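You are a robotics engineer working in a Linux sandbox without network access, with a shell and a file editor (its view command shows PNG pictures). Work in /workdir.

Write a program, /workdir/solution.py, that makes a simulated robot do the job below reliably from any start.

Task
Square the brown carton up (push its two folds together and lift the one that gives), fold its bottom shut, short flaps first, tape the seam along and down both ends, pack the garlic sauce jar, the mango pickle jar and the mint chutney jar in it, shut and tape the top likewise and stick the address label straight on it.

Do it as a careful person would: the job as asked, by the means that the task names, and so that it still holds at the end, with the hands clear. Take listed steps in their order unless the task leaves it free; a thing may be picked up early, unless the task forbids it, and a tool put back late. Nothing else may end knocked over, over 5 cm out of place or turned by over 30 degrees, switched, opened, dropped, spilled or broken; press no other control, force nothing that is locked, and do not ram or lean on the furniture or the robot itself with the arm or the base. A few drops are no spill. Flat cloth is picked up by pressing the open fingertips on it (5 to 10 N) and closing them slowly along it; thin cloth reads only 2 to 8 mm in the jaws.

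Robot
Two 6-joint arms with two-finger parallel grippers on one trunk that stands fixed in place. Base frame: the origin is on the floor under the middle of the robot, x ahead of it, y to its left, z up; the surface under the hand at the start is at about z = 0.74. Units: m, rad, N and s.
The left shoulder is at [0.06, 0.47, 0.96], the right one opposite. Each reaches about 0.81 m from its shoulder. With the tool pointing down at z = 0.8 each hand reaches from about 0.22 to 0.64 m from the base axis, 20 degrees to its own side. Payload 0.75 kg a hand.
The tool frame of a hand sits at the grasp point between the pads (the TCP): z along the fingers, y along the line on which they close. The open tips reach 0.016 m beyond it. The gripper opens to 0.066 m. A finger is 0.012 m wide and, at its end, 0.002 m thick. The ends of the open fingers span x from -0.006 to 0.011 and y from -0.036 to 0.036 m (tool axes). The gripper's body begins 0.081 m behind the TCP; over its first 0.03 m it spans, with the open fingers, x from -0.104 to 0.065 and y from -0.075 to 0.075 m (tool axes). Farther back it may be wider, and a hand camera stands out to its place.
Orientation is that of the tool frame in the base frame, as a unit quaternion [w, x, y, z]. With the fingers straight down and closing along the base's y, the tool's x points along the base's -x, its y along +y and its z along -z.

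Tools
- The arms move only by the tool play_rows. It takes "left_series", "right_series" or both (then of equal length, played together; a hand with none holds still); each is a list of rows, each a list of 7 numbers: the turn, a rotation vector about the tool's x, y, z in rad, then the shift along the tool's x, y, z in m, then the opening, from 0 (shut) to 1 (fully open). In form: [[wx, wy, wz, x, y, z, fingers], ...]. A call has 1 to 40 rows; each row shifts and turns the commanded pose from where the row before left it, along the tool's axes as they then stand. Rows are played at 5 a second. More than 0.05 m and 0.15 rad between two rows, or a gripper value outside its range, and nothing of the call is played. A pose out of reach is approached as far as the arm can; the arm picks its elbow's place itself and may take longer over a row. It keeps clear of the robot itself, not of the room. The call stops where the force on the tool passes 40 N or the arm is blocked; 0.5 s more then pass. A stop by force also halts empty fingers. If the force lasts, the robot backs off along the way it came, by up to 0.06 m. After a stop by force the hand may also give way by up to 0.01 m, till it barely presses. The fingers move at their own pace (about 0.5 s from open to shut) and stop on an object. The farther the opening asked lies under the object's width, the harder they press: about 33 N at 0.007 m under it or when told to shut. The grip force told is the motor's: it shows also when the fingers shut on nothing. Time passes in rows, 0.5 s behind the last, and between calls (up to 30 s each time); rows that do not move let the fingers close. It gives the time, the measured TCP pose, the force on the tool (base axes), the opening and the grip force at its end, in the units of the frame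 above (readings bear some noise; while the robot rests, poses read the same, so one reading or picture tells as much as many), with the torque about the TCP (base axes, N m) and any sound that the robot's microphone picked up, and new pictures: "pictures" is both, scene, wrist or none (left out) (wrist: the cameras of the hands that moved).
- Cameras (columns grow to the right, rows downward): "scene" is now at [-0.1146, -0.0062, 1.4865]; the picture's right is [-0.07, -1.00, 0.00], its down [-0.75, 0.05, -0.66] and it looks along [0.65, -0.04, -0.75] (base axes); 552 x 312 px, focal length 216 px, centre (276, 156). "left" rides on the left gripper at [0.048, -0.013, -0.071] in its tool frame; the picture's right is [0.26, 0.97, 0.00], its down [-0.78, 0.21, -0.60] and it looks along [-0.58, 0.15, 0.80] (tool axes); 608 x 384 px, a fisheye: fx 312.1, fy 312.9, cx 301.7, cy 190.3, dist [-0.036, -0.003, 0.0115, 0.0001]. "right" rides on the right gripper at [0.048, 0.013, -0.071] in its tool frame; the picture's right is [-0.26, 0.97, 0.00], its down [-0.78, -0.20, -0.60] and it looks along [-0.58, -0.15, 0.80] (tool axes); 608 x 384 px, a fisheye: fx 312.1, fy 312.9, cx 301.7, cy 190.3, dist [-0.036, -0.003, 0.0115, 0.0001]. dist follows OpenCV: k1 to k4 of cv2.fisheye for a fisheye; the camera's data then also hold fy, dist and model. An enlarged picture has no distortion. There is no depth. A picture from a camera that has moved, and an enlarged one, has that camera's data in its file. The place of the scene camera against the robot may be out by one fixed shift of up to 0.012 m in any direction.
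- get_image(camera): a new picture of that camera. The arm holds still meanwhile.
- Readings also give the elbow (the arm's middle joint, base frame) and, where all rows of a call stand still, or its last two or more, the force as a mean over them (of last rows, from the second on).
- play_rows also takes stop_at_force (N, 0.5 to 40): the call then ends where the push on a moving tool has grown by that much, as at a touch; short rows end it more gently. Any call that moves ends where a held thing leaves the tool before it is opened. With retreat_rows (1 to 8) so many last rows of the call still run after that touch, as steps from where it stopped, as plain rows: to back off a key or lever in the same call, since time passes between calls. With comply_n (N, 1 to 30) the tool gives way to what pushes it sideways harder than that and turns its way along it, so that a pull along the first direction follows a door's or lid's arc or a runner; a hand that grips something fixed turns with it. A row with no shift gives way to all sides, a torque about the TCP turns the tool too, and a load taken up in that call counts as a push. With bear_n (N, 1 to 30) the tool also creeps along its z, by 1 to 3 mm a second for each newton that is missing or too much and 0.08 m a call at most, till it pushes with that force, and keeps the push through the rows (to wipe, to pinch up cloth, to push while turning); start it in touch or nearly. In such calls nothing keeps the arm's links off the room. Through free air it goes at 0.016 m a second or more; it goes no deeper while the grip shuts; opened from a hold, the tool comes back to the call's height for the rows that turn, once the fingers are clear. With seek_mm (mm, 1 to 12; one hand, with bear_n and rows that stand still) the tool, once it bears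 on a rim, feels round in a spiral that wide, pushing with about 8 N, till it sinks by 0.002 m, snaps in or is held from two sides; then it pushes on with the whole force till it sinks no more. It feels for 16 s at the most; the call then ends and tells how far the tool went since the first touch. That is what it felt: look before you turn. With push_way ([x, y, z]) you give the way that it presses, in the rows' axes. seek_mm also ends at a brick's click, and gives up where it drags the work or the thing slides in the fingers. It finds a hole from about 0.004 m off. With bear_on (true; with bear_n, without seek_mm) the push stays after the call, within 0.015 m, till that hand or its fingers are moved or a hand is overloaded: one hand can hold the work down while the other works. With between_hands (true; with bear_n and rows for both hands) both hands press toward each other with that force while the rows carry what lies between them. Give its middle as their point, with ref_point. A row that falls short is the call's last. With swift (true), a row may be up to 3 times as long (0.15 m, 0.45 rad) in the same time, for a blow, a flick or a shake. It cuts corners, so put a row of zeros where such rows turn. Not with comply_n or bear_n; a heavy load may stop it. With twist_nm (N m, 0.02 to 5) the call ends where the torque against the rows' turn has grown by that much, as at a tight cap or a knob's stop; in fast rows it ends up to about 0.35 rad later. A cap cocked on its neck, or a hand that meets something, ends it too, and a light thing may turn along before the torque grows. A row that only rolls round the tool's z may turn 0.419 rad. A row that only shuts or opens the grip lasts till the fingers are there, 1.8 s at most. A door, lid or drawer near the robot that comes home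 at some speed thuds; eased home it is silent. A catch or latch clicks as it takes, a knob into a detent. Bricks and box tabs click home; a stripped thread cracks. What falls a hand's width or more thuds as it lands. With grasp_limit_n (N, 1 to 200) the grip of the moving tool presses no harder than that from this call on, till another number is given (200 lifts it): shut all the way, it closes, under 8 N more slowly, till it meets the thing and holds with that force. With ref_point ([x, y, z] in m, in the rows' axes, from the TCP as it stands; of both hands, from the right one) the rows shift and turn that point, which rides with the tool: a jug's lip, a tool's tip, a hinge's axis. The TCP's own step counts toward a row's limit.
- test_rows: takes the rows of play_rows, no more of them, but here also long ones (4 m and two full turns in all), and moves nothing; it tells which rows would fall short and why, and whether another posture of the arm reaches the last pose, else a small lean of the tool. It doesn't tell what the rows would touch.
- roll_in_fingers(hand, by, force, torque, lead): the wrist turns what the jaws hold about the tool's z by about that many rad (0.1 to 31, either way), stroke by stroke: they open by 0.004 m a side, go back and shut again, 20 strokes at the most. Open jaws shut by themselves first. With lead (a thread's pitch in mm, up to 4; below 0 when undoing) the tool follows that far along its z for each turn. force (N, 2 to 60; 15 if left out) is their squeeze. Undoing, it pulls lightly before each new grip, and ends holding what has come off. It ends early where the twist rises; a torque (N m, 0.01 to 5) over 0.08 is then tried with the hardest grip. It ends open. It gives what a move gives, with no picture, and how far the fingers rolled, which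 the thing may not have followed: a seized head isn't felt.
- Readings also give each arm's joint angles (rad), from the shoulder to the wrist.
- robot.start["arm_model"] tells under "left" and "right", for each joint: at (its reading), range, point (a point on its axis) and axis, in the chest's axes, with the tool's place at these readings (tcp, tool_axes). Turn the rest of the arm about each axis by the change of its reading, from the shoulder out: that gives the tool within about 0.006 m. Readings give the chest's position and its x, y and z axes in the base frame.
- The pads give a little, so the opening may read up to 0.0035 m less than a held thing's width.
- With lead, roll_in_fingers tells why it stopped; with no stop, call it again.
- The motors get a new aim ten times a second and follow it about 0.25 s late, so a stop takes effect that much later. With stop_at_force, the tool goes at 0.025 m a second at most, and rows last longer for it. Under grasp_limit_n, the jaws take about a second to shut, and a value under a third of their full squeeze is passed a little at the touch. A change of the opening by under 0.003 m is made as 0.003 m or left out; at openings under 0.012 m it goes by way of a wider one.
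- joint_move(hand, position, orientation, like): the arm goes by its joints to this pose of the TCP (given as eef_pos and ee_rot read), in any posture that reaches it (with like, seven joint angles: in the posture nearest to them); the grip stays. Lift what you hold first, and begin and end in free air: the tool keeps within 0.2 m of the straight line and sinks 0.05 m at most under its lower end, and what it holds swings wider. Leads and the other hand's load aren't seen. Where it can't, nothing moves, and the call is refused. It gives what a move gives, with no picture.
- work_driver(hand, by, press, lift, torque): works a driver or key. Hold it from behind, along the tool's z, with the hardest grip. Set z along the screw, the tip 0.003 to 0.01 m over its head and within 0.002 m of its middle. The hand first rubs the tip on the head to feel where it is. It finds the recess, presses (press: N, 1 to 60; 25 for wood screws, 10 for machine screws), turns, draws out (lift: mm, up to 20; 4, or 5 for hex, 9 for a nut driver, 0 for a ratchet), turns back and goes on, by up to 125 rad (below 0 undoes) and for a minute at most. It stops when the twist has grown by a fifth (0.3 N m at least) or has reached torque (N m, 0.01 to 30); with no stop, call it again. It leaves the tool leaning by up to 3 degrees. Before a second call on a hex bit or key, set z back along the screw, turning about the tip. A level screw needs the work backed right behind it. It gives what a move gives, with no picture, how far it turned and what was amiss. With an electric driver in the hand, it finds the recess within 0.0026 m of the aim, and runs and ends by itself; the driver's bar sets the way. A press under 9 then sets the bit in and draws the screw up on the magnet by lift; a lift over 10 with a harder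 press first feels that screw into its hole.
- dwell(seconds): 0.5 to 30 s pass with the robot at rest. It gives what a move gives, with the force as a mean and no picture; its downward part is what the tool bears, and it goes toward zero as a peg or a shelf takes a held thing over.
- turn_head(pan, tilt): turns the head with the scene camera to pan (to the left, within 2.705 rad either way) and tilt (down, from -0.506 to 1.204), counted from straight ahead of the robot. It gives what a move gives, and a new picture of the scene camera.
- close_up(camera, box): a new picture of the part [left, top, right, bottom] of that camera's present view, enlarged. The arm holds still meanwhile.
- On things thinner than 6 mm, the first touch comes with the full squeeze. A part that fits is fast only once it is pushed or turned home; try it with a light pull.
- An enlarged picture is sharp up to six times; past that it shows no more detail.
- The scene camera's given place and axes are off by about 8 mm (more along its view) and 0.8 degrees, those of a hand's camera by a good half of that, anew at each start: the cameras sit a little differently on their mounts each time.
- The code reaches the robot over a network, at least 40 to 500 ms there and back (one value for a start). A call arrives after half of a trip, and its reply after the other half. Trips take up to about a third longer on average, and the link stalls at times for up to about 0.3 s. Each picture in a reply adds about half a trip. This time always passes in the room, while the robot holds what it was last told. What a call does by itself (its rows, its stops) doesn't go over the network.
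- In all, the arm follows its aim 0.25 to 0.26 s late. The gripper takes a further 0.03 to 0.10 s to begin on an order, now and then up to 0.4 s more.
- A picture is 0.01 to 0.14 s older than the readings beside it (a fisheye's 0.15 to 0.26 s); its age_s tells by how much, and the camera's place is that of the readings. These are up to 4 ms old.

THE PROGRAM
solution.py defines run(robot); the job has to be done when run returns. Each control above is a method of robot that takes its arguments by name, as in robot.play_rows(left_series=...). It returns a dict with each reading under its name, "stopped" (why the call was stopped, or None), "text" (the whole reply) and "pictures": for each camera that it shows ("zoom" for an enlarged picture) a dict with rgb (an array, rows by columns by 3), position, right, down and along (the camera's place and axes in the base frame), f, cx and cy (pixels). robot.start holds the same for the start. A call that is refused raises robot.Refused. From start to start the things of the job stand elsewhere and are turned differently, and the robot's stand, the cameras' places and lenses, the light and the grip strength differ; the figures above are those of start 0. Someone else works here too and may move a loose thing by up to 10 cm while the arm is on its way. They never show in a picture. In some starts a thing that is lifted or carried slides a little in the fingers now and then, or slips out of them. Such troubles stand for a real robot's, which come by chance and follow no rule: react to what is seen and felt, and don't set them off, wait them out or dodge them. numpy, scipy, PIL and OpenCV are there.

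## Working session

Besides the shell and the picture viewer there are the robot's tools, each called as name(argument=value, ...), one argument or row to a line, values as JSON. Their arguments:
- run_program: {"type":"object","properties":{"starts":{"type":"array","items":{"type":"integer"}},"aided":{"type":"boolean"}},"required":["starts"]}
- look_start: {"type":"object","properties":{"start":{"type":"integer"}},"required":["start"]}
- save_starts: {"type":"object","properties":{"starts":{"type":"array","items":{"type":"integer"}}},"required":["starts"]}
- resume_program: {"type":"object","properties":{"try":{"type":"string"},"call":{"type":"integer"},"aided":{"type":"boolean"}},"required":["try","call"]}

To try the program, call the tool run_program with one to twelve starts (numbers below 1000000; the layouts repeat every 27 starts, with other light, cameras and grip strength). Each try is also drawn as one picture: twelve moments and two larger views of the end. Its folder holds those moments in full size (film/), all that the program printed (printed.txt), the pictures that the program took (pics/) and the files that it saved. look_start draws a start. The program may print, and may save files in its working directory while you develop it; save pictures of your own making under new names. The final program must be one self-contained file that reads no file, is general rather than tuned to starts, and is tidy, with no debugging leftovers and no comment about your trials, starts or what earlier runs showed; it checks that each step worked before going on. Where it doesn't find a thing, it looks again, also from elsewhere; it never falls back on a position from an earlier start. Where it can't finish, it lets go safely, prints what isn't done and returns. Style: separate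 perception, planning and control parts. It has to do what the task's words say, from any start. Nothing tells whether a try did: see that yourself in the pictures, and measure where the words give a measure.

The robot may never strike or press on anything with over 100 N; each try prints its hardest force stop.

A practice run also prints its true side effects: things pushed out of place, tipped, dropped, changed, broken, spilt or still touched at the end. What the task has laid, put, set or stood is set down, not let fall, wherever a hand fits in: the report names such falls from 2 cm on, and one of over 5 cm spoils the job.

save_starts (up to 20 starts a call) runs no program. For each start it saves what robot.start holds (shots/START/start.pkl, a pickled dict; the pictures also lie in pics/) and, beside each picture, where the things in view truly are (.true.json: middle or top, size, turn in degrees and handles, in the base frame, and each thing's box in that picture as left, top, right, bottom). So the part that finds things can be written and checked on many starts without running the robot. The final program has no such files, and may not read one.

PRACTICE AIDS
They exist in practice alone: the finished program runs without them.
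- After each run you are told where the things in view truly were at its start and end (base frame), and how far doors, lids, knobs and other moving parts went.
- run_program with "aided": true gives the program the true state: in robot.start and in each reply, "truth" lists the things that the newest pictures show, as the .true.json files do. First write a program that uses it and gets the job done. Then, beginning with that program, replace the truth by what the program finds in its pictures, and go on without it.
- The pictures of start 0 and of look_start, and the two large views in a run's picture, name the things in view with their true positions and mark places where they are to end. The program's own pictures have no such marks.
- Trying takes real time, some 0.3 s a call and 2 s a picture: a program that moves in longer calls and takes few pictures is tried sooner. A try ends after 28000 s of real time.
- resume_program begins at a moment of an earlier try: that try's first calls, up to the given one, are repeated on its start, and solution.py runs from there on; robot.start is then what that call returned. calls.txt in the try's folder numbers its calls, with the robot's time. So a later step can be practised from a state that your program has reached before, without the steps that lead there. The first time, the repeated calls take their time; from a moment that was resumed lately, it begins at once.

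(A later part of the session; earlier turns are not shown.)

```bash
cd /workdir && cat src/f_job.py
```

```text
from b_control import *
from d_plan import *

# ======================================================================
# The job
# ======================================================================

OTHER = {"left": "right", "right": "left"}


class Worker:
    """Moves the hands about the table without touching what is known to be on it."""

    def __init__(self, arms, table):
        self.arms, self.table = arms, table
        self.load = {h: None for h in HANDS}

    def balls(self, hand, q=None, opening=None):
        arm = self.arms.arm[hand]
        return arm_balls(hand, arm.aim if q is None else q, arm.opening if opening is None else opening, self.load[hand])

    def go(self, left=None, right=None, grips=None):
        """Bring the arms to these joint angles by free ways, together where that is safe."""
        goals = {h: q for h, q in zip(HANDS, (left, right)) if q is not None}
        grips = {h: (grips or {}).get(h, self.arms.arm[h].opening) for h in HANDS}
        wide = {h: max(grips[h], self.arms.arm[h].opening) for h in HANDS}
        blocks = self.table.blocks() + [self.table.carton.block(), TABLE_TOP]
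        for order in itertools.permutations(goals):
            where, routes = {h: self.arms.arm[h].aim for h in HANDS}, {}
            try:
                for h in order:
                    other = self.balls(OTHER[h], where[OTHER[h]], wide[OTHER[h]])

                    def gap(q):
                        balls = self.balls(h, q, wide[h])
                        return min(room_gap(balls, blocks), own_gap(h, balls), ball_gap(balls, other))

                    routes[h] = find_route(where[h], goals[h], gap)
                    where[h] = goals[h]
                break
            except Trouble:
                routes = None
        if routes is None:
            raise Trouble("there is no free way for the arms")
        swept = [np.vstack([self.balls(h, q, wide[h]) for a, b in zip([self.arms.arm[h].aim] + r, r) for q in between(a, b, 0.2)])
                 for h, r in routes.items()]
        turns = [routes] if len(routes) == 2 and ball_gap(*swept) > 0.02 else [{h: r} for h, r in routes.items()]
        for turn in turns:
            if not self.arms.swing(**turn, grips=grips):
                raise Trouble("an arm was stopped on its way")

    def home(self, *hands):
        self.go(**{h: postures(h, HOME[h])[0] for h in hands or HANDS})


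class Job(Worker):
    """The steps of the job."""

    def roll_over(self, path, ways, force=10.0):
        """Take the carton between both hands and lead it through these states."""
        arms = self.arms
        arms.note("roll", *ways)
        self.go(*[way.path[0] for way in ways], grips={way.hand: way.grips[0] for way in ways})
        pushes = np.array([c.K[:3, 0] * force * (gap == 0) for c, gap in squeeze_steps(path)])
        left, right = (arms.bearing(way.hand, way.poses, side * pushes) for way, side in zip(ways, (1, -1)))
        arms.watch(left[1:], right[1:], speed=0.07)
        self.table.carton = path[-1]
        self.home()
        self.table.find_carton()

    def carry(self, path, way):
        """Pinch a flap and lead the carton through these states."""
        arms, hand = self.arms, way.hand
        arms.note("carry", way)
        self.home(OTHER[hand])
        self.go(**{hand: way.path[0]}, grips={hand: way.grips[0]})
        arms.settle(hand)
        arms.move(**{hand: way.poses[1]}, speed=0.08)
        arms.grip(**{hand: 0.0})
        arms.st("pinched %.4f" % arms.gap(hand))
        arms.trace(**{hand: [shifted(T, 0.004 * Z) for T in way.poses[1:-1]]}, speed=0.12)
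        arms.move(**{hand: way.poses[-2]}, speed=0.05)
        arms.st("down")
        arms.grip(**{hand: way.grips[0]})
        arms.move(**{hand: way.poses[-1]}, speed=0.1)
        self.table.carton = path[-1]
        self.home(hand)
        self.table.find_carton()

    def start(self, *ways):
        """Bring the hands to where these ways begin."""
        self.go(**{way.hand: way.path[0] for way in ways}, grips={way.hand: way.grips[0] for way in ways})
        for way in ways:
            self.arms.settle(way.hand)

    def lead(self, ways, first, last=None, speed=0.06):
        """Lead the hands through a stretch of their ways."""
        return self.arms.trace(**{way.hand: way.poses[first:last] for way in ways}, speed=speed,
                               grips={way.hand: way.grips[first:last] for way in ways})

    def fold(self):
        arms, table = self.arms, self.table
        ways = plan_shorts(table.carton, table.blocks())
        arms.note("shorts", *ways)
        self.start(*ways)
        self.lead(ways, 1)
        table.carton = table.carton.but(upper=(0, 60, 0, 60))
        table.find_carton()
        ways = plan_hooks(table.carton, table.blocks())
        arms.note("hooks", *ways)
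        self.start(*ways)
        for i in range(1, 6):
            self.lead(ways, i, i + 1, 0.05)
            arms.st(i)
        across = table.carton.K[:3, 1]
        print(arms.insist({way.hand: way.poses[5] for way in ways}, {"left": across, "right": -across}))
        arms.st("insist")
        self.lead(ways, 6, speed=0.05)
        table.carton = table.carton.but(upper=(20, 80, 20, 80))
        table.find_carton()
        ways = plan_longs(table.carton, table.blocks())
        arms.note("longs", *ways)
        self.start(*ways)
        self.lead(ways, 1, -1, 0.05)
        arms.st("down")
        self.lead(ways, -1)
        table.carton = table.carton.but(upper=AJAR)
        self.home()
        table.find_carton()

    def shift(self, middle, yaw):
        carton = self.table.carton
        path = carton.path_to(carton.placed(middle, yaw))
        flaps, asides = ((8 + NEAR, 8 + FAR), (0.0, 0.04, 0.08))
        self.carry(path, plan_pinch(path, flaps, asides, self.table.blocks())[0])

    def take_jar(self, hand, name, slant):
        arms, table = self.arms, self.table
        way = plan_jar(hand, table.jars[name], slant, table.blocks(but="jar") + [table.carton.block()], table.jar_posts(but=name))[0]
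        arms.note("take " + name, way)
        self.go(**{hand: way.path[0]}, grips={hand: 1.0})
        arms.move(**{hand: shifted(way.poses[1], 0.035 * Z)})
        arms.settle(hand)
        arms.move(**{hand: way.poses[1]}, speed=0.06)
        arms.grip(**{hand: 0.0})
        del table.jars[name]
        arms.move(**{hand: way.poses[0]}, speed=0.1)
        arms.st("lifted %.4f" % arms.gap(hand), [hand])
        self.load[hand] = held_balls(jar_grip(slant), JAR_BALLS)

    def set_jar(self, way):
        arms, hand = self.arms, way.hand
        self.go(**{hand: way.path[0]})
        arms.trace(**{hand: way.poses[1:-1] + [shifted(way.poses[-1], 0.05 * Z)]}, speed=0.12)
        arms.settle(hand)
        arms.move(**{hand: shifted(way.poses[-1], -0.002 * Z)}, speed=0.04)
        arms.st("set", [hand])
        arms.grip(**{hand: way.grips[0]})
        self.load[hand] = None
        arms.trace(**{hand: way.poses[::-1]}, speed=0.12)

    def pack(self):
        table = self.table
        ways = plan_packing(table.carton, table.blocks())
        self.arms.note("pack", *ways)
        relay = plan_relay([way.note[0] for way in ways], table.blocks() + [table.carton.block()], table.edge)
        print("relay", relay)
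        for i, name in enumerate(sorted(table.jars, key=lambda n: table.jars[n][1])):
            self.take_jar("left", name, 20)
            self.set_jar(plan_jar("left", relay, 20, table.blocks() + [table.carton.block()], [])[0])
            table.jars[name] = relay
            self.home("left")
            table.find_jar(name)
            table.find_carton()
            way = plan_packing(table.carton, table.blocks(but="jar"))[i]
            self.take_jar("right", name, way.note[0])
            self.set_jar(way)
            self.home("right")
            table.check_packed(name, way.note[1])

    def take_gun(self):
        arms = self.arms
        way = plan_gun(self.table.gun, GUN_GRIP, self.table.blocks(but="gun"))
        arms.note("gun", way)
        self.go(right=way.path[0], grips={"right": 0.75})
        arms.move(right=way.poses[1])
        arms.settle("right")
        arms.move(right=way.poses[2], speed=0.05)
        arms.grip(right=0.0)
        self.table.gun_lifted = True
        arms.arm["right"].burden = (GUN_WEIGHT, apply(np.linalg.inv(GUN_GRIP), [0.02, 0, 0]))
        arms.trace(right=way.poses[1::-1], speed=0.1)
        self.gun_grip = self.table.find_gun_grip(GUN_GRIP)
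        self.load["right"] = held_balls(self.gun_grip, GUN_BALLS)

    def return_gun(self):
        arms = self.arms
        way = plan_gun(self.table.gun, self.table.find_gun_grip(self.gun_grip), self.table.blocks())
        self.go(right=way.path[0])
        arms.move(right=way.poses[1], speed=0.1)
        arms.move(right=way.poses[2], speed=0.04)
        arms.arm["right"].burden = None
        arms.move(right=way.poses[2])
        arms.grip(right=0.75)
        self.load["right"], self.table.gun_lifted = None, False
        arms.trace(right=way.poses[1::-1], speed=0.1)

    def hold_lid(self, way, force):
        self.go(left=way.path[0], grips={"left": 1.0})
        self.arms.settle("left")
        self.arms.trace(left=[way.poses[1]] + self.arms.bearing("left", way.poses[1:], -force * Z), speed=0.05)

    def leave_lid(self, way):
        self.arms.trace(left=way.poses[::-1], speed=0.06)

    def tape(self):
        """Lay one strip from the right wall over the seam to the left wall."""
        arms, table = self.arms, self.table
        self.take_gun()
        stroke, first, last = plan_taping(table.carton, self.gun_grip, table.blocks())
        arms.note("tape", stroke, first, last)
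        lid = Lid(table.carton)
        self.go(right=stroke.path[0])
        self.hold_lid(first, 20.0)
        table.carton = table.carton.but(upper=SHUT)
        self.gun_grip = table.find_gun_grip(self.gun_grip)
        poses, pushes = lid.stroke(self.gun_grip)
        roller, outward = apply(np.linalg.inv(self.gun_grip), ROLLER), lid.T[:3, 0]

        def roll(first, last):
            harder = 1.0
            for i in range(len(poses))[first:last]:
                if not pushes[i].any():
                    harder = 1.0
                for more in (0.0, 0.3, 0.3) if pushes[i].any() and i != lid.CROSSED else (0.0,):
                    arms.heard, harder = [], harder + more
                    arms.trace(right=arms.bearing("right", poses[i:i + 1], pushes[i] * harder, roller), speed=0.04)
                    arms.gun_note("%d %.1f" % (i, harder), lid, self.gun_grip)
                    if "rip" in arms.heard:
                        break

        roll(1, lid.FIRST)
        arms.settle("right", 0.01 * outward)
        roll(lid.FIRST, lid.TACKED)
        self.leave_lid(first)
        self.home("left")
        roll(lid.TACKED, lid.CROSSED)
        self.hold_lid(last, 20.0)
        roll(lid.CROSSED, lid.OVER)
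        arms.settle("right", 0.008 * Z)
        roll(lid.OVER, None)
        self.leave_lid(last)
        self.home("left")
        self.return_gun()
        self.home("right")
        table.find_carton()
```

```bash
cd /workdir && cat dev.py fake.py last.sh; cat tmp/exp_pop.py
```

```text
import sys,time,pickle
sys.path.insert(0,'/workdir/src')
from b_control import *
from lib import project,ray,hit
np.set_printoptions(precision=4,suppress=True,linewidth=170)
class Dev(Arms):
    def __init__(s,robot,state=None):
        s.heard=[];s.truth={};s.scene=robot.start.get('pictures',{}).get('scene');s.take(robot.start);s.ncall=0
        if state is None: Arms.__init__(s,robot)
        else:
            s.robot=robot;s.halted=None;d=pickle.load(open(state,'rb'));s.arm=d['arm'];s.scene=d['scene'];s.truth={**d['truth'],**s.truth};s.mem=d.get('mem')
            for h in HANDS:s.arm[h].__dict__={**Arm(h).__dict__,**s.arm[h].__dict__}
    def take(s,r):
        for t in r.get('truth') or []: s.truth[t['name']]=t
        Arms.take(s,{'text':'',**r})
        ex=[l for l in r.get('text','').split('\n') if l and not l.startswith(('time_s','left_','right_','chest','head pan','stops so far','left joints','right joints','stopped','truth','picture','Picture'))]
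        ex=[e for e in ex if not e.startswith('heard')]
        if ex and getattr(s,'verbose',True) and 'left_eef_pos' in r and r is not getattr(getattr(s,'robot',None),'start',r):print('NOTE',[e[:160] for e in ex][:3])
        return r
    def save(s,name,/,**mem):
        pickle.dump(dict(arm=s.arm,scene={k:v for k,v in s.scene.items() if k!='rgb'},truth=s.truth,mem=mem),open(name+'.pkl','wb'));print('saved',name,'t',s.reading['time_s'])
    def play(s,paths,**kw):
        ok=Arms.play(s,paths,**kw)
        if not ok:print('HALTED',s.halted[:150])
        return ok
    def zoom(s,P,half=0.25):
        c=s.scene;u,v=project(c,P);w=half*c['f']/np.linalg.norm(np.asarray(P)-c['position']);h=w*312/552
        return s.take(s.robot.close_up(camera='scene',box=[float(max(0,u-w)),float(max(0,v-h)),float(min(552,u+w)),float(min(312,v+h))]))
    def pic(s,cam): return s.take(s.robot.get_image(camera=cam))['pictures'][cam]
    def sq(s):
        for t in s.reading.get('truth') or []:
            if t['name'] in('brown carton left wall','brown carton right wall'):return t['now']
            if t['name']=='brown carton back wall':return 180-t['now']
        return -1
    def st(s,tag='',hands=HANDS):
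        T=s.reading.get('truth') or []
        D={''.join(w[0] for w in t['name'].split()[2:4]):t['now'] for t in T if 'now' in t and 'flap' in t['name']}
        c=[t for t in T if t['name']=='brown carton']
        print(tag,'sq=%g'%s.sq(),' '.join('%s=%g'%(k,v) for k,v in sorted(D.items()) if abs(v)>1),*['C%s y%g t%g'%(t['centre'],t['yaw'],t['tilt']) for t in c],*['%s e%s F%s'%(h[0],np.round(s.miss(h)*1e3).astype(int),np.round(s.reading[h+'_wrist_force']).astype(int)) for h in hands])
    def cframe(s):
        c=s.truth['brown carton'];C=np.array(c['centre']);C[2]=0.74;u=heading(c['yaw']);return C,u,np.cross(Z,u)
    def goto(s,left=None,right=None,grips=None):
        return s.swing(**{h:[postures(h,T)[0]] for h,T in zip(HANDS,(left,right)) if T is not None},grips=grips)
def campose(h,pos,tgt,near=None):
    m=1 if h=='right' else -1
    Rt=np.column_stack([unit([-0.26*m,0.97,0]),unit([-0.78,-0.2*m,-0.6]),unit([-0.58,-0.15*m,0.8])])
    al=unit(np.asarray(tgt)-pos);best=None
    for k in range(0,360,10):
        dn=rot(al,k)@unit(np.cross(al,[0.3,0.9,0.1]));Rw=np.column_stack([np.cross(dn,al),dn,al])
        U,_,V=np.linalg.svd(Rw@Rt.T);T=put([0.048,0.013*m,-0.071],pos,U@V)
        for q in postures(h,T)[:1]:
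            if within_limits(q,0.1):
                c=T[2,2]+0.1*abs(q[5])+0.1*abs(q[3])
                if best is None or c<best[0]:best=(c,T)
def best_posture(h,poses):
    best=None
    for q0 in postures(h,poses[0]):
        q=q0;m=9
        for T in poses:
            q=inverse(h,T,q)
            if q is None:m=-9;break
            m=min(m,(q-JOINT_LOW).min(),(JOINT_HIGH-q).min(),abs(q[4])-0.1)
        if best is None or m>best[0]:best=(m,q0)
    return best
def gunpose(p,s,psi):
    t=np.radians(psi);gg=-(np.cos(t)*s+np.sin(t)*Z);ll=-np.sin(t)*s+np.cos(t)*Z
    return put(ROLLER,p,np.column_stack([gg,ll,np.cross(gg,ll)]))

def wzoom(b,h,P,half):
    c=b.pic(h);u,v=project(c,P);w=max(40,half*c['f']/np.linalg.norm(np.asarray(P)-c['position']));hh=w*0.7
    return b.robot.close_up(camera=h,box=[float(max(0,u-w)),float(max(0,v-hh)),float(min(608,u+w)),float(min(384,v+hh))])
def gunfit(t,guess):
    c=np.array(t['centre']);h=np.array(t['handles'][0])-c
    def f(v):
        R=rot_exp(v)@guess[:3,:3]
        return np.r_[(R@[-0.094,-0.017,0]-h)*1e3,np.degrees(np.arccos(R[2,2]))-t['tilt'],((yaw_of(R[:,0])-t['yaw']+180)%360-180)*np.hypot(*R[:2,0])]
    r=least_squares(f,np.zeros(3)+1e-3);return pose(c,rot_exp(r.x)@guess[:3,:3])
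from f_job import *
class TrueTable:
    def __init__(s,b,carton=None):s.b=b;s.carton=carton;s.gun_lifted=False;s.gun=pose([0.477,-0.486,0.767],rot(Z,16));s.fake=type(b.robot).__name__=='Fake';s.skip=('folded white t-shirt', 'folded orange t-shirt');s.edge=0.26;s.jars={k:np.array(t['centre'])-0.033*Z for k,t in b.truth.items() if k.endswith(' jar')}
    def named(s,but=None):
        return {k:Block(pose(t['centre'],rot(Z,t['yaw'])),t['size']) for k,t in s.b.truth.items() if 'size' in t and 'centre' in t and 'brown' not in k and not k.endswith(' jar') and 'address' not in k and 'towel' not in k and k not in s.skip and not(but and but in k) and not('gun' in k and s.gun_lifted)}
    def blocks(s,but=None):return list(s.named(but).values())+([] if but=='jar' else s.jar_posts())
    def jar_posts(s,but=None):return [jar_post(p) for n,p in s.jars.items() if n!=but]
    def find_jar(s,name):
        s.b.zoom(s.jars[name],0.15)
        if not s.fake:p=np.array(s.b.truth[name]['centre'])-0.033*Z;print('jar off by',((p-s.jars[name])*1e3).round());s.jars[name]=p
    def check_packed(s,name,p):
        s.b.zoom(s.carton.K[:3,3],0.2);t=s.b.truth[name];print('packed',name,'off',((np.array(t['centre'])-0.033*Z-p)@s.carton.K[:3,:3]*1e3).round(),'tilt',t['tilt'],any(x['name']==name for x in s.b.reading['truth']))
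    def find_carton(s):
        s.b.zoom(s.carton.K[:3,3],0.22)
        if not s.fake:
            K=carton_pose(s.b,True);K=min([K@pose([0,0,0],R) for R in(np.eye(3),rot(X,180),rot(Y,180),rot(Z,180))],key=lambda T:apart(T,s.carton.K)[1])
            print('carton moved by',((K[:3,3]-s.carton.K[:3,3])*1e3).round(),'yaw %.1f turn %.1f'%(yaw_of(K[:3,0])-s.carton.yaw(),np.degrees(apart(K,s.carton.K)[1])));s.carton=s.carton.but(K=K);s.b.st('   ',[])
    def find_gun_grip(s,H):
        b=s.b;b.zoom(b.pose('right')[:3,3],0.25)
        if s.fake:return H
        G=gunfit(b.truth['red tape gun'],b.pose('right')@np.linalg.inv(H));H=np.linalg.inv(G)@b.pose('right')
        print('H',H[:3,3],H[:3,2],H[:3,1],'beta %.1f'%np.degrees(np.arctan2(H[0,2],-H[2,2])));return H
def _note(s,tag,*ways):print(tag,[(w.note,round(float(w.merit),2)) for w in ways])
def _roll(b,lid,H,poses,i0,i1):
    for i in list(range(len(poses)))[i0:i1]:
        b.heard=[];b.verbose=False;b.trace(right=[poses[i]],speed=0.04);G=np.linalg.inv(lid.T)@b.pose('right')@np.linalg.inv(H);line='%d read %s'%(i,(apply(G,ROLLER)*1e3).round())
        if i in getattr(b,'shots',()):b.zoom(lid.T[:3,3],0.22)
        else:b.take(b.robot.get_image(camera='scene')) if getattr(b,'every',0) else 0
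        if any(t['name']=='red tape gun' for t in b.reading['truth']) and type(b.robot).__name__!='Fake':
            G=gunfit(b.truth['red tape gun'],b.pose('right')@np.linalg.inv(H));Hn=np.linalg.inv(G)@b.pose('right');line+=' true %s beta %.1f'%((apply(np.linalg.inv(lid.T)@G,ROLLER)*1e3).round(),np.degrees(np.arctan2(Hn[0,2],-Hn[2,2])))
        c=b.truth['brown carton'];print(line,'t6 %.2f'%(b.reading['right_torque']@b.pose('right')[:3,2]),b.gap('right'),b.heard,c['centre'][:2],c['yaw']);b.verbose=True
Dev.note=_note;Dev.roll=_roll
def carton_pose(b,quiet=False):
    """Fit the tube's pose to whatever parts the newest truth lists."""
    L={t['name'][13:]:t for t in b.reading['truth'] if t['name'].startswith('brown carton') and 'inside' not in t['name']}
    th=np.radians(b.sq());e=np.array([np.cos(th),-np.sin(th),0])*0.07
    mid={'':np.array([0,0.0018,0])-e,'front':np.array([0,0.0018,0])-e,'back':e-[0,0.0018,0],'left':np.array([-0.1068,0,0]),'right':np.array([0.1068,0,0])}
    M=[];P=[]
    for n,t in L.items():
        w=n.split()
        if not w or w[1]=='wall':M.append(mid[w[0] if w else '']);P.append(t['centre'])
        else:M.append(mid[w[0]]+Z*0.0505*(1 if w[1]=='top' else -1));P.append(t['pivot'])
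    M=np.array(M);P=np.array(P);U,S,V=np.linalg.svd((P-P.mean(0)).T@(M-M.mean(0)));R=U@np.diag([1,1,np.linalg.det(U@V)])@V
    K=pose(P.mean(0)-R@M.mean(0),R)
    if not quiet:print('K',K[:3,3],'yaw %.1f'%yaw_of(K[:3,0]),'z',K[:3,2],'n',len(M),'res %.4f'%np.abs(apply(K,M)-P).max())
    return K
def explain(way,tab):
    names=list(tab.named())
    print(way.hand,way.note,'merit %.2f'%way.merit)
    for q,balls in zip(way.path,way.balls):
        g={n.split()[-2][:5]:room_gap(balls,[bl]) for n,bl in zip(names,tab.blocks())};g['own']=own_gap(way.hand,balls);g['table']=room_gap(balls[FINGERS:],[TABLE_TOP])
        print('   ',q.round(2),'ease %.2f'%ease(way.hand,q),{k:round(float(v),3) for k,v in g.items() if v<0.04})
from e_see import *
def draw(v,poses,halves,scale=1,col=(0,0,255)):
    im=cv2.resize(v.rgb,None,fx=scale,fy=scale,interpolation=cv2.INTER_CUBIC).copy();o,p,w=edge_samples(halves,0.004);W=placed(poses,o,p);d=W-v.T[:3,3];n=np.linalg.norm(d,axis=1)
    vis=first_hits(v.T[:3,3],d/n[:,None],poses,halves)[0]>n-0.001
    for x,y in ((v.project(W[vis])+0.5)*scale-0.5).round().astype(int):
        if 0<=x<im.shape[1] and 0<=y<im.shape[0]:im[y,x]=col
    return im
def show(ims,cols,name='/workdir/tmp/m.png'):
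    H=max(i.shape[0] for i in ims);W=max(i.shape[1] for i in ims);ims=[np.pad(i,((0,H-i.shape[0]),(0,W-i.shape[1]),(0,0))) for i in ims];ims+=[ims[0]*0]*(-len(ims)%cols)
    cv2.imwrite(name,np.vstack([np.hstack(ims[i:i+cols]) for i in range(0,len(ims),cols)])[...,::-1])
def truth_of(n):
    import json
    th={}
    for c in('left','right','scene'):
        for t in json.load(open(f'/workdir/shots/{n}/pics/000_{c}.true.json'))['things']:th[t['name']]=t
    return th

ZERO0={'left':np.radians([-0.1,-0.3,0.3,-0.4,0.1,-2.0]),'right':np.radians([-1.7,-0.6,0.5,4.6,-0.2,-1.8])}
def cal0(b):
    for h in HANDS:b.set_zero(h,ZERO0[h])
def flap_tip(K,end,i,alpha,r,tilt,ysign=1,off=0.0):
    """open fingertips on the outer face of a flap folded by alpha"""
    out=K[:3,:3]@[Y,X,-Y,-X][i];up=end*K[:3,2];t=np.radians(alpha)
    hinge=K[:3,3]+up*(HALF[2]-CARD*(i%2))+out*(HALF[1-i%2]-CARD/2)
    d=up*np.cos(t)-out*np.sin(t);n=out*np.cos(t)+up*np.sin(t)
    R=axes(lean(-out,tilt),x=ysign*out)
    return put([0,0,TIP],hinge+d*r+n*(CARD/2+0.006*abs(R[:,0]@n)+off),R)

def upright(b,quiet=False):
    K=carton_pose(b,quiet);y=yaw_of(K[:3,0]);return pose(K[:3,3],rot(Z,y))
def best(ways,what=''):
    print(what,[(x.note,round(float(x.merit),2)) for x in ways[:4]]);return ways[0]
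class Taper:
    def __init__(s,b,K,H,top=0.913):
        s.b=b;s.K=K;s.H=H;s.s=-K[:3,0];s.c=np.r_[K[:2,3],top];s.seen=set(b.truth);s.fake=type(b.robot).__name__=='Fake'
    def __call__(s,a,up,psi,side=0):return gunpose(s.c+a*s.s+up*Z+side*np.cross(Z,s.s),s.s,psi)@s.H
    def rep(s,t,z=True,at=0.0,half=0.2):
        b=s.b
        if z:b.zoom(s.c+at*s.s,half)
        b.st(t)
        for k,v in b.truth.items():
            if k not in s.seen:print('NEW',v);s.seen.add(k)
        G=b.pose('right')@np.linalg.inv(s.H);p=apply(G,ROLLER)-s.c
        print('     read roller s %.4f r %.4f up %.4f psi %.1f'%(p@s.s,p@np.cross(Z,s.s),p[2],np.degrees(np.arctan2(-G[2,0],-G[:3,0]@s.s))),end=' ')
        if z and not s.fake and any(t['name']=='red tape gun' for t in b.reading['truth']):
            G=gunfit(b.truth['red tape gun'],G);p=apply(G,ROLLER)-s.c;Hn=np.linalg.inv(G)@b.pose('right')
            print('true s %.4f r %.4f up %.4f'%(p@s.s,p@np.cross(Z,s.s),p[2]),'beta %.1f'%np.degrees(np.arctan2(Hn[0,2],-Hn[2,2])),end='')
        print()
def _watch(b,left,right,speed):
    n=getattr(b,'chunk',99)
    for i in range(0,len(left),n):
        b.trace(left[i:i+n],right[i:i+n],speed=speed)
        if n<99:b.st(i)
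Dev.watch=_watch

def _gun_note(b,i,lid,H):
    G=np.linalg.inv(lid.T)@b.pose('right')@np.linalg.inv(H);line='%s read %s'%(i,(apply(G,ROLLER)*1e3).round())
    if any(t['name']=='red tape gun' for t in b.reading['truth']) and type(b.robot).__name__!='Fake':
        G=gunfit(b.truth['red tape gun'],b.pose('right')@np.linalg.inv(H));Hn=np.linalg.inv(G)@b.pose('right');line+=' true %s'%((apply(np.linalg.inv(lid.T)@G,ROLLER)*1e3).round())
    print(line,'t6 %.2f'%(b.reading['right_torque']@b.pose('right')[:3,2]),b.gap('right'),*b.heard)
Dev.gun_note=_gun_note
def tails(b,j,tab):
    K=tab.carton.K
    for h,s in(('left',-1),('right',1)):
        P=apply(K,[s*0.109,0,0.02]);T=campose(h,P+K[:3,:3]@[s*0.15,0.1*(s<0)-0.06*(s>0),0.16],P)
        j.go(**{h:postures(h,T)[0]});wzoom(b,h,P,0.1)
    j.home()
"""Kinematic dry run of solution.py: python3 fake.py START [state.pkl]"""
import sys,pickle,json,runpy,os
sys.path.insert(0,'/workdir')
from dev import *
class Fake:
    class Refused(Exception):pass
    def __init__(s,n,state=None):
        s.start=pickle.load(open(f'/workdir/shots/{n}/start.pkl','rb'));s.pics=s.start['pictures'];s.t=0;s.calls=0
        th={}
        for c in('left','right','scene'):
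            for t in json.load(open(f'/workdir/shots/{n}/pics/000_{c}.true.json'))['things']:th[t['name']]=t
        s.truth=list(th.values());s.start['truth']=s.truth
        s.q={h:np.array(s.start[h+'_joint angles'])[[0,1,3,4,5,6]] for h in HANDS};s.g={h:1 for h in HANDS}
        s.T={h:forward(h,s.q[h]) for h in HANDS};s.way={h:np.zeros(6) for h in HANDS};s.m=dict(s.q)
        if state:
            d=pickle.load(open(state,'rb'));s.truth=list(d['truth'].values());s.start['truth']=s.truth
            for h in HANDS:
                a=d['arm'][h];s.T[h]=a.command;s.q[h]=inverse(h,a.command,a.aim);s.g[h]=a.opening;s.m[h]=a.aim-getattr(a,'zero',0)
            s.start={**s.start,**s.reply()}
    def reply(s,**k):
        r=dict(time_s=round(s.t,1),stopped=None,text='',pictures={},truth=s.truth);s.calls+=1
        for h in HANDS:
            T=forward(h,s.m[h]);x,y,z,w=Rotation.from_matrix(T[:3,:3]).as_quat()
            r.update({h+'_eef_pos':list(T[:3,3]),h+'_ee_rot':[w,x,y,z],h+'_wrist_force':[0,0,0],h+'_torque':[0,0,0],h+'_finger_gap':s.g[h]*JAW,h+'_grasp_force':0,h+'_joint angles':list(np.insert(s.m[h],2,0))})
        r.update(k);return r
    def play_rows(s,left_series=None,right_series=None,**k):
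        for h,rows in zip(HANDS,(left_series,right_series)):
            for r in rows or []:
                assert len(rows)<=40 and np.linalg.norm(r[:3])<=0.15 and np.linalg.norm(r[3:6])<=0.05 and 0<=r[6]<=1,r
                s.T[h]=s.T[h]@pose(r[3:6],rot_exp(r[:3]));q=inverse(h,s.T[h],s.q[h])
                assert within_limits(q,0),(h,q)
                if np.abs(q-s.q[h]).max()>0.6:print('JUMP',h,s.q[h],q)
                s.q[h]=q;s.g[h]=r[6];sag,band=joint_lag(h,q);s.m[h]=np.clip(s.m[h],q+sag-band,q+sag+band)
        s.t+=0.2*len(left_series or right_series)+0.7
        return s.reply()
    def joint_move(s,hand,position,orientation,like=None):
        w,x,y,z=orientation;s.T[hand]=pose(position,Rotation.from_quat([x,y,z,w]).as_matrix());s.q[hand]=inverse(hand,s.T[hand],np.array(like)[[0,1,3,4,5,6]]);s.t+=0.9;return s.reply()
    def dwell(s,seconds):s.t+=seconds;return s.reply()
    def get_image(s,camera):
        c=dict(s.pics[camera])
        if camera!='scene':
            T0=forward(camera,np.array(pickle.load(open('/workdir/shots/0/start.pkl','rb'))[camera+'_joint angles'])[[0,1,3,4,5,6]]);c=dict(pickle.load(open('/workdir/shots/0/start.pkl','rb'))['pictures'][camera]);D=forward(camera,s.m[camera])@np.linalg.inv(T0)
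            c['position']=apply(D,c['position'])
            for k in('right','down','along'):c[k]=D[:3,:3]@c[k]
        return dict(pictures={camera:c},text='')
    def close_up(s,camera,box):
        assert box[0]<box[2] and box[1]<box[3],box
        return dict(pictures={'zoom':s.get_image(camera)['pictures'][camera]},text='')
    def turn_head(s,pan,tilt):return s.reply(pictures={'scene':s.pics['scene']})
if __name__=='__main__':
    f=Fake(int(sys.argv[1]),sys.argv[2] if len(sys.argv)>2 else None);os.chdir('/workdir/tmp')
    runpy.run_path('/workdir/solution.py')['run'](f);print('dry run ok: t=%.0f calls=%d'%(f.t,f.calls))
#!/bin/bash
# last.sh cols scale [pattern] : montage of the newest run's pictures
d=$(ls -d /workdir/runs/* | sort | tail -1)
rm -f /workdir/tmp/m.png; python3 /workdir/mont.py $1 $2 $(ls $d/pics/*.png | grep -v /000_ | grep -E "${3:-.}")
import sys
sys.path.insert(0,'/workdir')
from dev import *
def run(robot):
    b=Dev(robot)
    C,u,a=b.cframe()
    A=C-0.105*u;F=C+0.245*u
    RL=lambda t:axes(lean(u,t),x=-u);RR=lambda t:axes(lean(-u,t),y=-u)
    SL=[-0.006,0,TIP];SR=[0.0,-0.033,TIP]
    L=lambda d,z,t=12:put(SL,A+d*u+z*Z,RL(t));R=lambda d,z,t=20:put(SR,F-d*u+z*Z,RR(t))
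    dist=lambda:np.linalg.norm(apply(b.pose('left'),SL)-apply(b.pose('right'),SR))
    b.goto(L(-0.012,0.15),R(-0.012,0.15),grips={'left':0.4})
    b.move(L(-0.012,0.02),R(-0.012,0.02));b.st('down')
    b.move(L(-0.012,-0.003),R(-0.012,-0.007),speed=0.04);b.st('touch')
    zl=apply(b.pose('left'),SL)[2]-0.74;zr=apply(b.pose('right'),SR)[2]-0.74;print(zl,zr)
    b.move(left=L(-0.012,zl-0.002),right=R(-0.012,zr+0.02),speed=0.1)
    b.move(right=R(-0.01,zr+0.0087),speed=0.03);b.st('h')
    b.settle('right',along=Z,within=0.001);b.st('settled')
    b.rest('right');print('z',apply(b.pose('right'),SR)[2]-0.74-zr)
    b.move(left=L(0.02,zl-0.002),speed=0.03);b.st('slid d=%.4f'%dist());print('z',apply(b.pose('right'),SR)[2]-0.74-zr)
    b.rest('left')
    b.pic('left');b.pic('right')
    for d,z in ((0.0,0.012),(0.008,0.016),(0.016,0.02),(0.024,0.025),(0.032,0.03),(0.04,0.03)):
        b.move(right=R(d,zr+z),speed=0.03)
        b.st('in %g d=%.4f'%(d,dist()))
        if b.sq()>5 or b.halted:break
    b.zoom(C+0.07*u,0.3);b.pic('left');b.pic('right')
    b.save('popped',C=C,u=u,zl=zl,zr=zr)
```

```bash
cd /workdir && for r in 023 024 035 042 078 080; do echo "== $r"; cat runs/${r}_start0/solution.py; done; echo; cat runs/035_start0/printed.txt; cat runs/022_start0/printed.txt; cat tmp/c1.py
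```

```text
== 023
import sys
sys.path.insert(0,'/workdir')
from dev import *
def run(robot):
    b=Dev(robot,'/workdir/runs/022_start0/popped.pkl')
    u=b.mem['u'];zl=b.mem['zl'];zr=b.mem['zr']
    RL=lambda t:axes(lean(u,t),x=-u);RR=lambda t:axes(lean(-u,t),y=-u)
    SL=[-0.006,0,TIP];SR=[0.0,-0.033,TIP]
    dist=lambda:np.linalg.norm(apply(b.pose('left'),SL)-apply(b.pose('right'),SR))
    A=apply(b.pose('left'),SL);F=apply(b.pose('right'),SR);v=level(F-A);print(dist(),v,u)
    err=dist()-0.349
    def both(th,ph,pre):
        t,p=np.radians([th,ph])
        D=A+0.21*v+Z*np.interp(ph,[0,10],[0,0.01])
        a=D+0.21*(-np.cos(p)*v+np.sin(p)*Z);c=D+0.14*(np.cos(t-p)*v+np.sin(t-p)*Z)+Z*(zr-zl+0.003)
        c=c+(pre-err)*unit(a-c)
        return put(SL,a,RL(max(12,th-ph-28))),put(SR,c,RR(max(20,ph+15)))
    last=np.array([10,0,0.02])
    for goal in ((25,0,0.008),(45,10,0.006),(70,22,0.005),(95,30,0.005),(125,38,0.005),(110,35,0),(95,30,0),(80,25,0),(65,10,0)):
        P=[both(*(last+(np.array(goal)-last)*k/6)) for k in range(1,7)];last=np.array(goal)
        b.follow(left=[p[0] for p in P],right=[p[1] for p in P])
        b.st('%s d=%.4f'%(goal,dist()))
        if goal[0] in(70,125,95,65):b.zoom(A+0.14*v+0.1*Z,0.35)
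== 024
import sys
sys.path.insert(0,'/workdir')
from dev import *
def run(robot):
    b=Dev(robot,'/workdir/runs/022_start0/popped.pkl')
    u=b.mem['u'];zl=b.mem['zl'];zr=b.mem['zr']
    RL=lambda t:axes(lean(u,t),x=-u);RR=lambda t:axes(lean(-u,t),y=-u)
    SL=[-0.006,0,TIP];SR=[0.0,-0.033,TIP]
    dist=lambda:np.linalg.norm(apply(b.pose('left'),SL)-apply(b.pose('right'),SR))
    A=apply(b.pose('left'),SL);F=apply(b.pose('right'),SR);v=level(F-A);print(dist(),v,u)
    err=dist()-0.349
    def both(th,ph,pre):
        t,p=np.radians([th,ph])
        D=A+0.21*v+Z*np.interp(ph,[0,10],[0,0.01])
        a=D+0.21*(-np.cos(p)*v+np.sin(p)*Z);c=D+0.14*(np.cos(t-p)*v+np.sin(t-p)*Z)+Z*(zr-zl+0.003)
        c=c+(pre-err)*unit(a-c)
        return put(SL,a,RL(np.clip(th-ph-28,12,88))),put(SR,c,RR(max(20,ph+15)))
    last=np.array([10,0,0.02])
    for goal in ((25,0,0.016),(45,10,0.012),(70,22,0.006),(95,30,0.005),(125,38,0.005),(140,40,0.005),(155,42,0.005),(140,40,0),(125,38,0),(110,35,0),(100,30,0),(90,25,0),(70,20,0)):
        P=[both(*(last+(np.array(goal)-last)*k/5)) for k in range(1,6)];last=np.array(goal)
        b.follow(left=[p[0] for p in P],right=[p[1] for p in P])
        b.st('%s d=%.4f'%(goal,dist()))
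        if goal[0] in(155,100,70):b.zoom(A+0.14*v+0.15*Z,0.4)
    b.take(robot.dwell(seconds=10));b.st('later')
== 035
import sys
sys.path.insert(0,'/workdir')
from dev import *
def run(robot):
    b=Dev(robot,'/workdir/runs/022_start0/popped.pkl')
    u=b.mem['u'];zl=b.mem['zl'];zr=b.mem['zr']
    RL=lambda t:axes(lean(u,t),x=-u);RR=lambda t:axes(lean(-u,t),y=-u)
    SL=[-0.006,0,TIP];SR=[0.0,-0.033,TIP]
    dist=lambda:np.linalg.norm(apply(b.pose('left'),SL)-apply(b.pose('right'),SR))
    A=apply(b.pose('left'),SL);F=apply(b.pose('right'),SR);v=level(F-A);print(dist(),v,u)
    err=dist()-0.349
    def both(th,ph,pre,shift,up):
        t,p=np.radians([th,ph])
        D=A+(0.21+shift)*v+Z*up
        a=D+0.21*(-np.cos(p)*v+np.sin(p)*Z);c=D+0.14*(np.cos(t-p)*v+np.sin(t-p)*Z)+Z*(zr-zl+0.003)
        c=c+(pre-err)*unit(a-c)
        return put(SL,a,RL(np.clip(th-ph-36,12,88))),put(SR,c,RR(max(20,ph+15)))
    last=np.array([10,0,0.02,0,0])
    for goal in ((25,0,0.016,0,0),(45,10,0.012,0,0.01),(70,22,0.006,0.02,0.01),(95,30,0.005,0.05,0.01),(123,36,0.008,0.07,0.01),(137,38,0.008,0.07,0.01),(125,30,0.008,0.07,0.01),(110,15,0.005,0.08,0.002),(104,6,0.003,0.08,0.0),(98,4,0.003,0.08,0.0),(92,4,0.003,0.08,0.0),(86,3,0.003,0.08,0.0),(80,3,0.003,0.08,0.0),(74,3,0.003,0.08,0.0),(68,3,0.003,0.08,0.0)):
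        P=[both(*(last+(np.array(goal)-last)*k/5)) for k in range(1,6)];last=np.array(goal)
        b.follow(left=[p[0] for p in P],right=[p[1] for p in P])
        b.st('%s d=%.4f'%(goal,dist()))
        if goal[0]==137:b.take(robot.dwell(seconds=15))
    b.zoom(A+0.18*v+0.1*Z,0.35)
    b.move(left=shifted(b.aim('left'),-0.02*v),right=shifted(b.aim('right'),0.03*v+0.03*Z),speed=0.04);b.st('off')
    b.move(left=shifted(b.aim('left'),-0.03*v+0.15*Z),right=shifted(b.aim('right'),0.05*v+0.1*Z));b.st('up')
    b.zoom(A+0.18*v+0.1*Z,0.35)
    b.take(robot.dwell(seconds=5));b.st('later')
    for k,t in b.truth.items():
        if 'carton' in k:print(k[13:],t.get('centre',t.get('top')),t.get('pivot'),t.get('now'))
    b.save('squared')
== 042
import sys
sys.path.insert(0,'/workdir')
from dev import *
def run(robot):
    b=Dev(robot,'/workdir/runs/035_start0/squared.pkl');tab=TrueTable(b);w=Worker(b,tab)
    b.pic('scene');b.take(robot.dwell(seconds=0.5))
    K=tab.find()
    R=rot(Z,-70)@rot(X,180)
    E=pose([0.41,-0.12,resting_height(R,FLAP,FLAP)],R)
    path = turning_path(K,E,-90,FLAP,FLAP)
    ways=plan_pinch(path,-1,-1,FLAP,FLAP,tab.blocks(),None)
    print([(x.hand,x.note,round(x.merit,2)) for x in ways[:6]]);way=ways[0];h=way.hand
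    w.home("left");w.go(**{h:way.path[0]},grips={h:1.0})
    def rep(t):
        b.zoom(K[:3,3]+0.03*Z,0.3);b.take(robot.dwell(seconds=0.5));b.st(t);carton_pose(b)
    b.trace(**{h:way.poses[1:2]},speed=0.1);b.grip(**{h:0});rep('pinched');print(b.gap(h))
    b.trace(**{h:way.poses[2:3]},speed=0.1);rep('lifted')
    b.trace(**{h:way.poses[3:6]},speed=0.15);rep('half')
    b.trace(**{h:way.poses[6:-2]},speed=0.15);rep('rolled')
    b.trace(**{h:way.poses[-2:-1]},speed=0.05);rep('down')
    b.grip(**{h:1});b.trace(**{h:way.poses[-1:]},speed=0.1);rep('free')
    tab.find();w.home();rep('home')
    b.save('stood')
== 078
import sys
sys.path.insert(0,'/workdir')
from dev import *
def run(robot):
    b=Dev(robot,'/workdir/runs/077_start0/sealed.pkl');tab=TrueTable(b,b.mem['carton']);j=Job(b,tab);tab.jars={}
    L=pose([0.56,0.224,0.815],rot(Z,-11))
    ways=plan_peel(L,tab.blocks(but='feeder'));way=best(ways)
    def rep(t,z=True):
        P=apply(b.pose('left'),[0,0,0.05])
        if z:b.zoom(P,0.13)
        print(t,b.gap('left'),b.heard,(b.miss('left')*1e3).round(),b.truth['address label']);b.heard=[]
    j.start(way);j.lead([way],1,2);b.settle('left');j.lead([way],2,3,0.04);rep('at');b.pic('left')
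    b.grip(left=0.0);rep('shut');b.pic('left')
    for i in (3,4,5):
        b.move(left=way.poses[i],speed=0.03);rep(i);b.pic('left')
    b.save('peeled',carton=tab.carton,note=way.note)
== 080
import sys
sys.path.insert(0,'/workdir')
from dev import *
def run(robot):
    b=Dev(robot,'/workdir/runs/078_start0/peeled.pkl');tab=TrueTable(b,b.mem['carton']);j=Job(b,tab);tab.jars={}
    j.load['left']=np.array([[0,y,z,0.035] for y in(0,) for z in(0.03,0.07)])
    lid=Lid(tab.carton);flip=b.mem['note'][1]
    def rep(t,z=True):
        if z:b.zoom(lid.T[:3,3],0.13)
        l=b.truth['address label'];print(t,b.gap('left'),b.heard,(b.miss('left')*1e3).round(),(apply(np.linalg.inv(lid.T),l['centre'])*1e3).round(),l['yaw']+90,l['tilt'],l['foot_top_z']);b.heard=[]
    lay,press=plan_label(tab.carton,flip,tab.blocks());print(lay.merit,press.merit,press.note,apply(np.linalg.inv(lid.T),lay.note[:3,3]))
    j.go(left=lay.path[0]);b.move(left=lay.poses[1]);b.settle('left');j.load['left']=None
    b.trace(left=lay.poses[2:5],speed=0.04);rep('laid')
    j.start(press)
    def push(i):b.trace(right=[press.poses[i]]+b.bearing('right',[press.poses[i]],-8*Z),speed=0.04)
    push(1);b.trace(right=press.poses[2:4],speed=0.05);push(4);rep('held')
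    b.follow(left=[lay.poses[5]]*3,grips={'left':0.2});rep('open')
    b.move(left=lay.poses[6],speed=0.03);rep('out')
    b.move(left=lay.poses[7],speed=0.08);j.home('left');rep('away')
    b.trace(right=press.poses[5:7],speed=0.05);push(7);b.move(right=press.poses[8],speed=0.06);j.home();rep('done')
    T=campose('right',apply(lid.T,[-0.03,-0.2,0.05]),lid.T[:3,3]);j.go(right=postures('right',T)[0]);wzoom(b,'right',lay.note[:3,3],0.09);j.home()

0.34271932451512216 [ 0.3335 -0.9428  0.    ] [ 0.3584 -0.9336  0.    ]
(25, 0, 0.016, 0, 0) d=0.3432 sq=9.1  C[0.457, -0.068, 0.752] y-71 t6 l e[4 4 0] F[ 12 -12  -4] r e[  9 -18   1] F[  0 -10  -8]
(45, 10, 0.012, 0, 0.01) d=0.3434 sq=9.1  C[0.455, -0.062, 0.785] y-71 t6 l e[  1  13 -13] F[ -4  10 -11] r e[ 10 -20   1] F[-1 -8 -7]
(70, 22, 0.006, 0.02, 0.01) d=0.2887 sq=67.2  C[0.467, -0.096, 0.791] y-71 t20 l e[ 2  5 -3] F[-18  23  -1] r e[ 4 -6 -1] F[-18  -5   1]
(95, 30, 0.005, 0.05, 0.01) d=0.2427 sq=92  C[0.48, -0.132, 0.804] y-70 t27 l e[ 2  5 -2] F[ 14 -16  -3] r e[ 3 -7 -1] F[-20  -4  -1]
(123, 36, 0.008, 0.07, 0.01) d=0.1721 sq=123.2  C[0.49, -0.16, 0.813] y-69 t32 l e[ 2  4 -4] F[ 11 -11  -3] r e[ 2 -5  0] F[19  2 -1]
(137, 38, 0.008, 0.07, 0.01) d=0.1434 sq=135  C[0.491, -0.163, 0.818] y-69 t34 l e[ 2  3 -3] F[ 0 -1  4] r e[ 6 -9  0] F[19 -1 -1]
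(125, 30, 0.008, 0.07, 0.01) d=0.1640 sq=126.8  C[0.489, -0.153, 0.805] y-68 t27 l e[ 2  3 -2] F[ 9 -9 -7] r e[ 2 -3  0] F[-2 -3 -7]
(110, 15, 0.005, 0.08, 0.002) d=0.2012 sq=107.6  C[0.484, -0.151, 0.77] y-70 t16 l e[1 2 1] F[ 0 -1  4] r e[ 3 -1  6] F[-2 -2 -3]
(104, 6, 0.003, 0.08, 0.0) d=0.2165 sq=101.2  C[0.483, -0.151, 0.753] y-70 t6 l e[1 1 2] F[ 2 -4  4] r e[3 1 9] F[-4 -3 -2]
(98, 4, 0.003, 0.08, 0.0) d=0.2306 sq=94.8  C[0.483, -0.151, 0.749] y-70 t4 l e[0 1 1] F[-7  8  0] r e[4 0 9] F[7 3 0]
(92, 4, 0.003, 0.08, 0.0) d=0.2446 sq=86.3  C[0.484, -0.154, 0.742] y-71 t0 l e[-1  1  1] F[-1  2 -6] r e[ 2 -3  8] F[ 6  3 -2]
(86, 3, 0.003, 0.08, 0.0) d=0.2539 sq=86.3  C[0.484, -0.154, 0.742] y-71 t0 l e[-1 -1  4] F[-4  6  2] r e[ 2 -3  9] F[3 2 0]
(80, 3, 0.003, 0.08, 0.0) d=0.2649 sq=86.3  C[0.484, -0.154, 0.742] y-71 t0 l e[-1  0  0] F[-11  12   6] r e[ 1 -3  3] F[-2  0  3]
(74, 3, 0.003, 0.08, 0.0) d=0.2741 sq=86.3  C[0.484, -0.154, 0.742] y-71 t0 l e[-1  0  1] F[-13  16   4] r e[ 1 -2 -1] F[-2  0  2]
(68, 3, 0.003, 0.08, 0.0) d=0.2830 sq=86.3  C[0.484, -0.154, 0.742] y-71 t0 l e[-1 -1  0] F[-14  18   4] r e[ 0 -3 -2] F[-13  -2   0]
off sq=86.3  C[0.484, -0.154, 0.742] y-71 t0 l e[ 0 -1  2] F[ 13 -17  -7] r e[ 0 -2  0] F[-2  0 -9]
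up sq=86.3  C[0.484, -0.154, 0.742] y-71 t0 l e[0 1 1] F[ 0  1 -6] r e[ 0 -2 -2] F[-24  -2  -9]
later sq=86.3  C[0.484, -0.154, 0.742] y-71 t0 l e[0 1 5] F[ 7 -8 -3] r e[ 1 -2  0] F[-16  -3  -6]
 [0.484, -0.154, 0.742] None None
inside [0.442, -0.169, 0.813] None None
left bottom flap [0.372, -0.085, 0.814] [0.406, -0.073, 0.814] 0.0
front bottom flap [0.403, -0.182, 0.742] [0.437, -0.171, 0.742] 0.6
left wall [0.45, -0.057, 0.814] [0.452, -0.063, 0.883] 86.3
left top flap [0.528, -0.03, 0.814] [0.494, -0.042, 0.814] 0.0
front top flap [0.566, -0.125, 0.742] [0.532, -0.137, 0.742] 0.1
back bottom flap [0.406, -0.191, 0.885] [0.439, -0.179, 0.885] 0.0
back wall [0.487, -0.162, 0.885] [0.522, -0.261, 0.883] 93.7
back top flap [0.569, -0.133, 0.885] [0.535, -0.145, 0.885] 0.0
right bottom flap [0.444, -0.286, 0.813] [0.477, -0.274, 0.813] -0.0
t [0.802, -0.165, 0.873] None None
right wall [0.521, -0.259, 0.813] [0.519, -0.253, 0.743] 86.3
saved squared t 73.9
down sq=2  C[0.442, -0.068, 0.742] y-69 t0 l e[ 0 -1  0] F[ 3 -4  4] r e[4 0 1] F[-2  0  4]
touch sq=2  C[0.442, -0.068, 0.742] y-69 t0 l e[0 0 6] F[-1  3 16] r e[ 3 -1  4] F[6 1 8]
0.0030917761416197065 -0.0031084532553889987
h sq=2  C[0.442, -0.068, 0.742] y-69 t0 l e[-1  0  3] F[ 7 -8 -7] r e[-1  1  1] F[ 2 -1  5]
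settled sq=2  C[0.442, -0.068, 0.742] y-69 t0 l e[0 0 4] F[ 6 -7 -6] r e[-2 -1 -1] F[-2  0  4]
z 0.007931355170351151
slid d=0.3455 sq=2  C[0.448, -0.08, 0.742] y-70 t0 l e[1 4 2] F[-12  17   3] r e[ 0 -2  1] F[-10  -2   0]
z 0.008482161264432464
in 0 d=0.3440 sq=2  C[0.454, -0.078, 0.742] y-70 t0 l e[0 0 0] F[ 10 -13  -1] r e[  5 -10  -1] F[ 8 -3 -8]
in 0.008 d=0.3437 sq=2  C[0.454, -0.076, 0.744] y-71 t1 l e[4 3 0] F[ 7 -5  1] r e[  7 -15   1] F[23 -4 -6]
in 0.016 d=0.3439 sq=2.2  C[0.454, -0.074, 0.745] y-71 t2 l e[5 6 0] F[4 1 2] r e[ 10 -20   0] F[22 -7 -7]
in 0.024 d=0.3430 sq=8.3  C[0.454, -0.073, 0.742] y-71 t0 l e[6 7 0] F[4 1 3] r e[ 12 -26  -1] F[ 13 -11  -8]
saved popped t 22.3
import sys;sys.path.insert(0,'/workdir/src')
from e_see import *
import pickle,time
np.set_printoptions(precision=4,suppress=True,linewidth=170)
out={}
for n in map(int,sys.argv[1:]):
    t0=time.time();d=pickle.load(open(f'runs/081_start{n}/cal.pkl','rb'));t=d['truth']
    tint=table_tint([d['over']]);o=View(d['over'],camera_pose(d['over']),tint)
    c=lying_flat([0.45,-0.1],-90);K=c.K;m=o.like(BROWN,0.2)
    K,s=search(o,m,carton_pieces(c),K,range(-60,61,10));K,s=search(o,m,carton_pieces(c),K,range(-10,11,4),0.06);c=c.but(K=K)
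    v=View(d['carton'],camera_pose(d['carton']),tint);P,H=c.but(K=np.eye(4)).panels()
    f=Fit([Sight(v,Boxes(H),v.brown)],lambda x:(slid(K,x*[0.02,0.02,0.2])@P,v.T),3,narrowing(v,K[:3,3],0.025));c=c.but(K=slid(K,f.x*[0.02,0.02,0.2]))
    tc=t['brown carton'];TK=lying_flat(np.array(tc['centre'])+0.07*heading(tc['yaw']),tc['yaw']).K
    print(n,'coarse %.2f'%s,((c.K-TK)[:2,3]*1e3).round(),'%.1f'%(c.yaw()-tc['yaw']),'share %.2f'%f.share,end=' | ')
    M={h:np.linalg.inv(r[3])@camera_pose(r[2]) for r in d['data'] for h in [r[0]]}
    cal=Calibration(M,camera_pose(d['carton']),c)
    # the zoom looks along its own axis: correct in the room's axes
    cal.add('scene',None,v);tints={h:table_tint([r[2] for r in d['data'] if r[0]==h]) for h in HANDS}
    ok=[cal.add(h,q,View(p,np.eye(4),tints[h])) for h,q,p,_ in d['data']];n0=len(cal.looks);cal.drop_strays()
    print(sum(ok),n0-len(cal.looks),'miss',np.array([np.linalg.norm(e) for e in cal.misses(cal.x)]).round().astype(int),'carton',((cal.carton().K-TK)[:2,3]*1e3).round(1),'%.1f'%(cal.carton().yaw()-tc['yaw']),'t %.0f'%(time.time()-t0))
    print('    L',np.degrees(cal.zero('left')).round(1),cal.x[15:21].round(1),'R',np.degrees(cal.zero('right')).round(1),cal.x[27:].round(1),'S',cal.x[3:9].round(1))
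    out[n]=cal;pickle.dump(cal,open(f'tmp/cal{n}.pkl','wb'))
```

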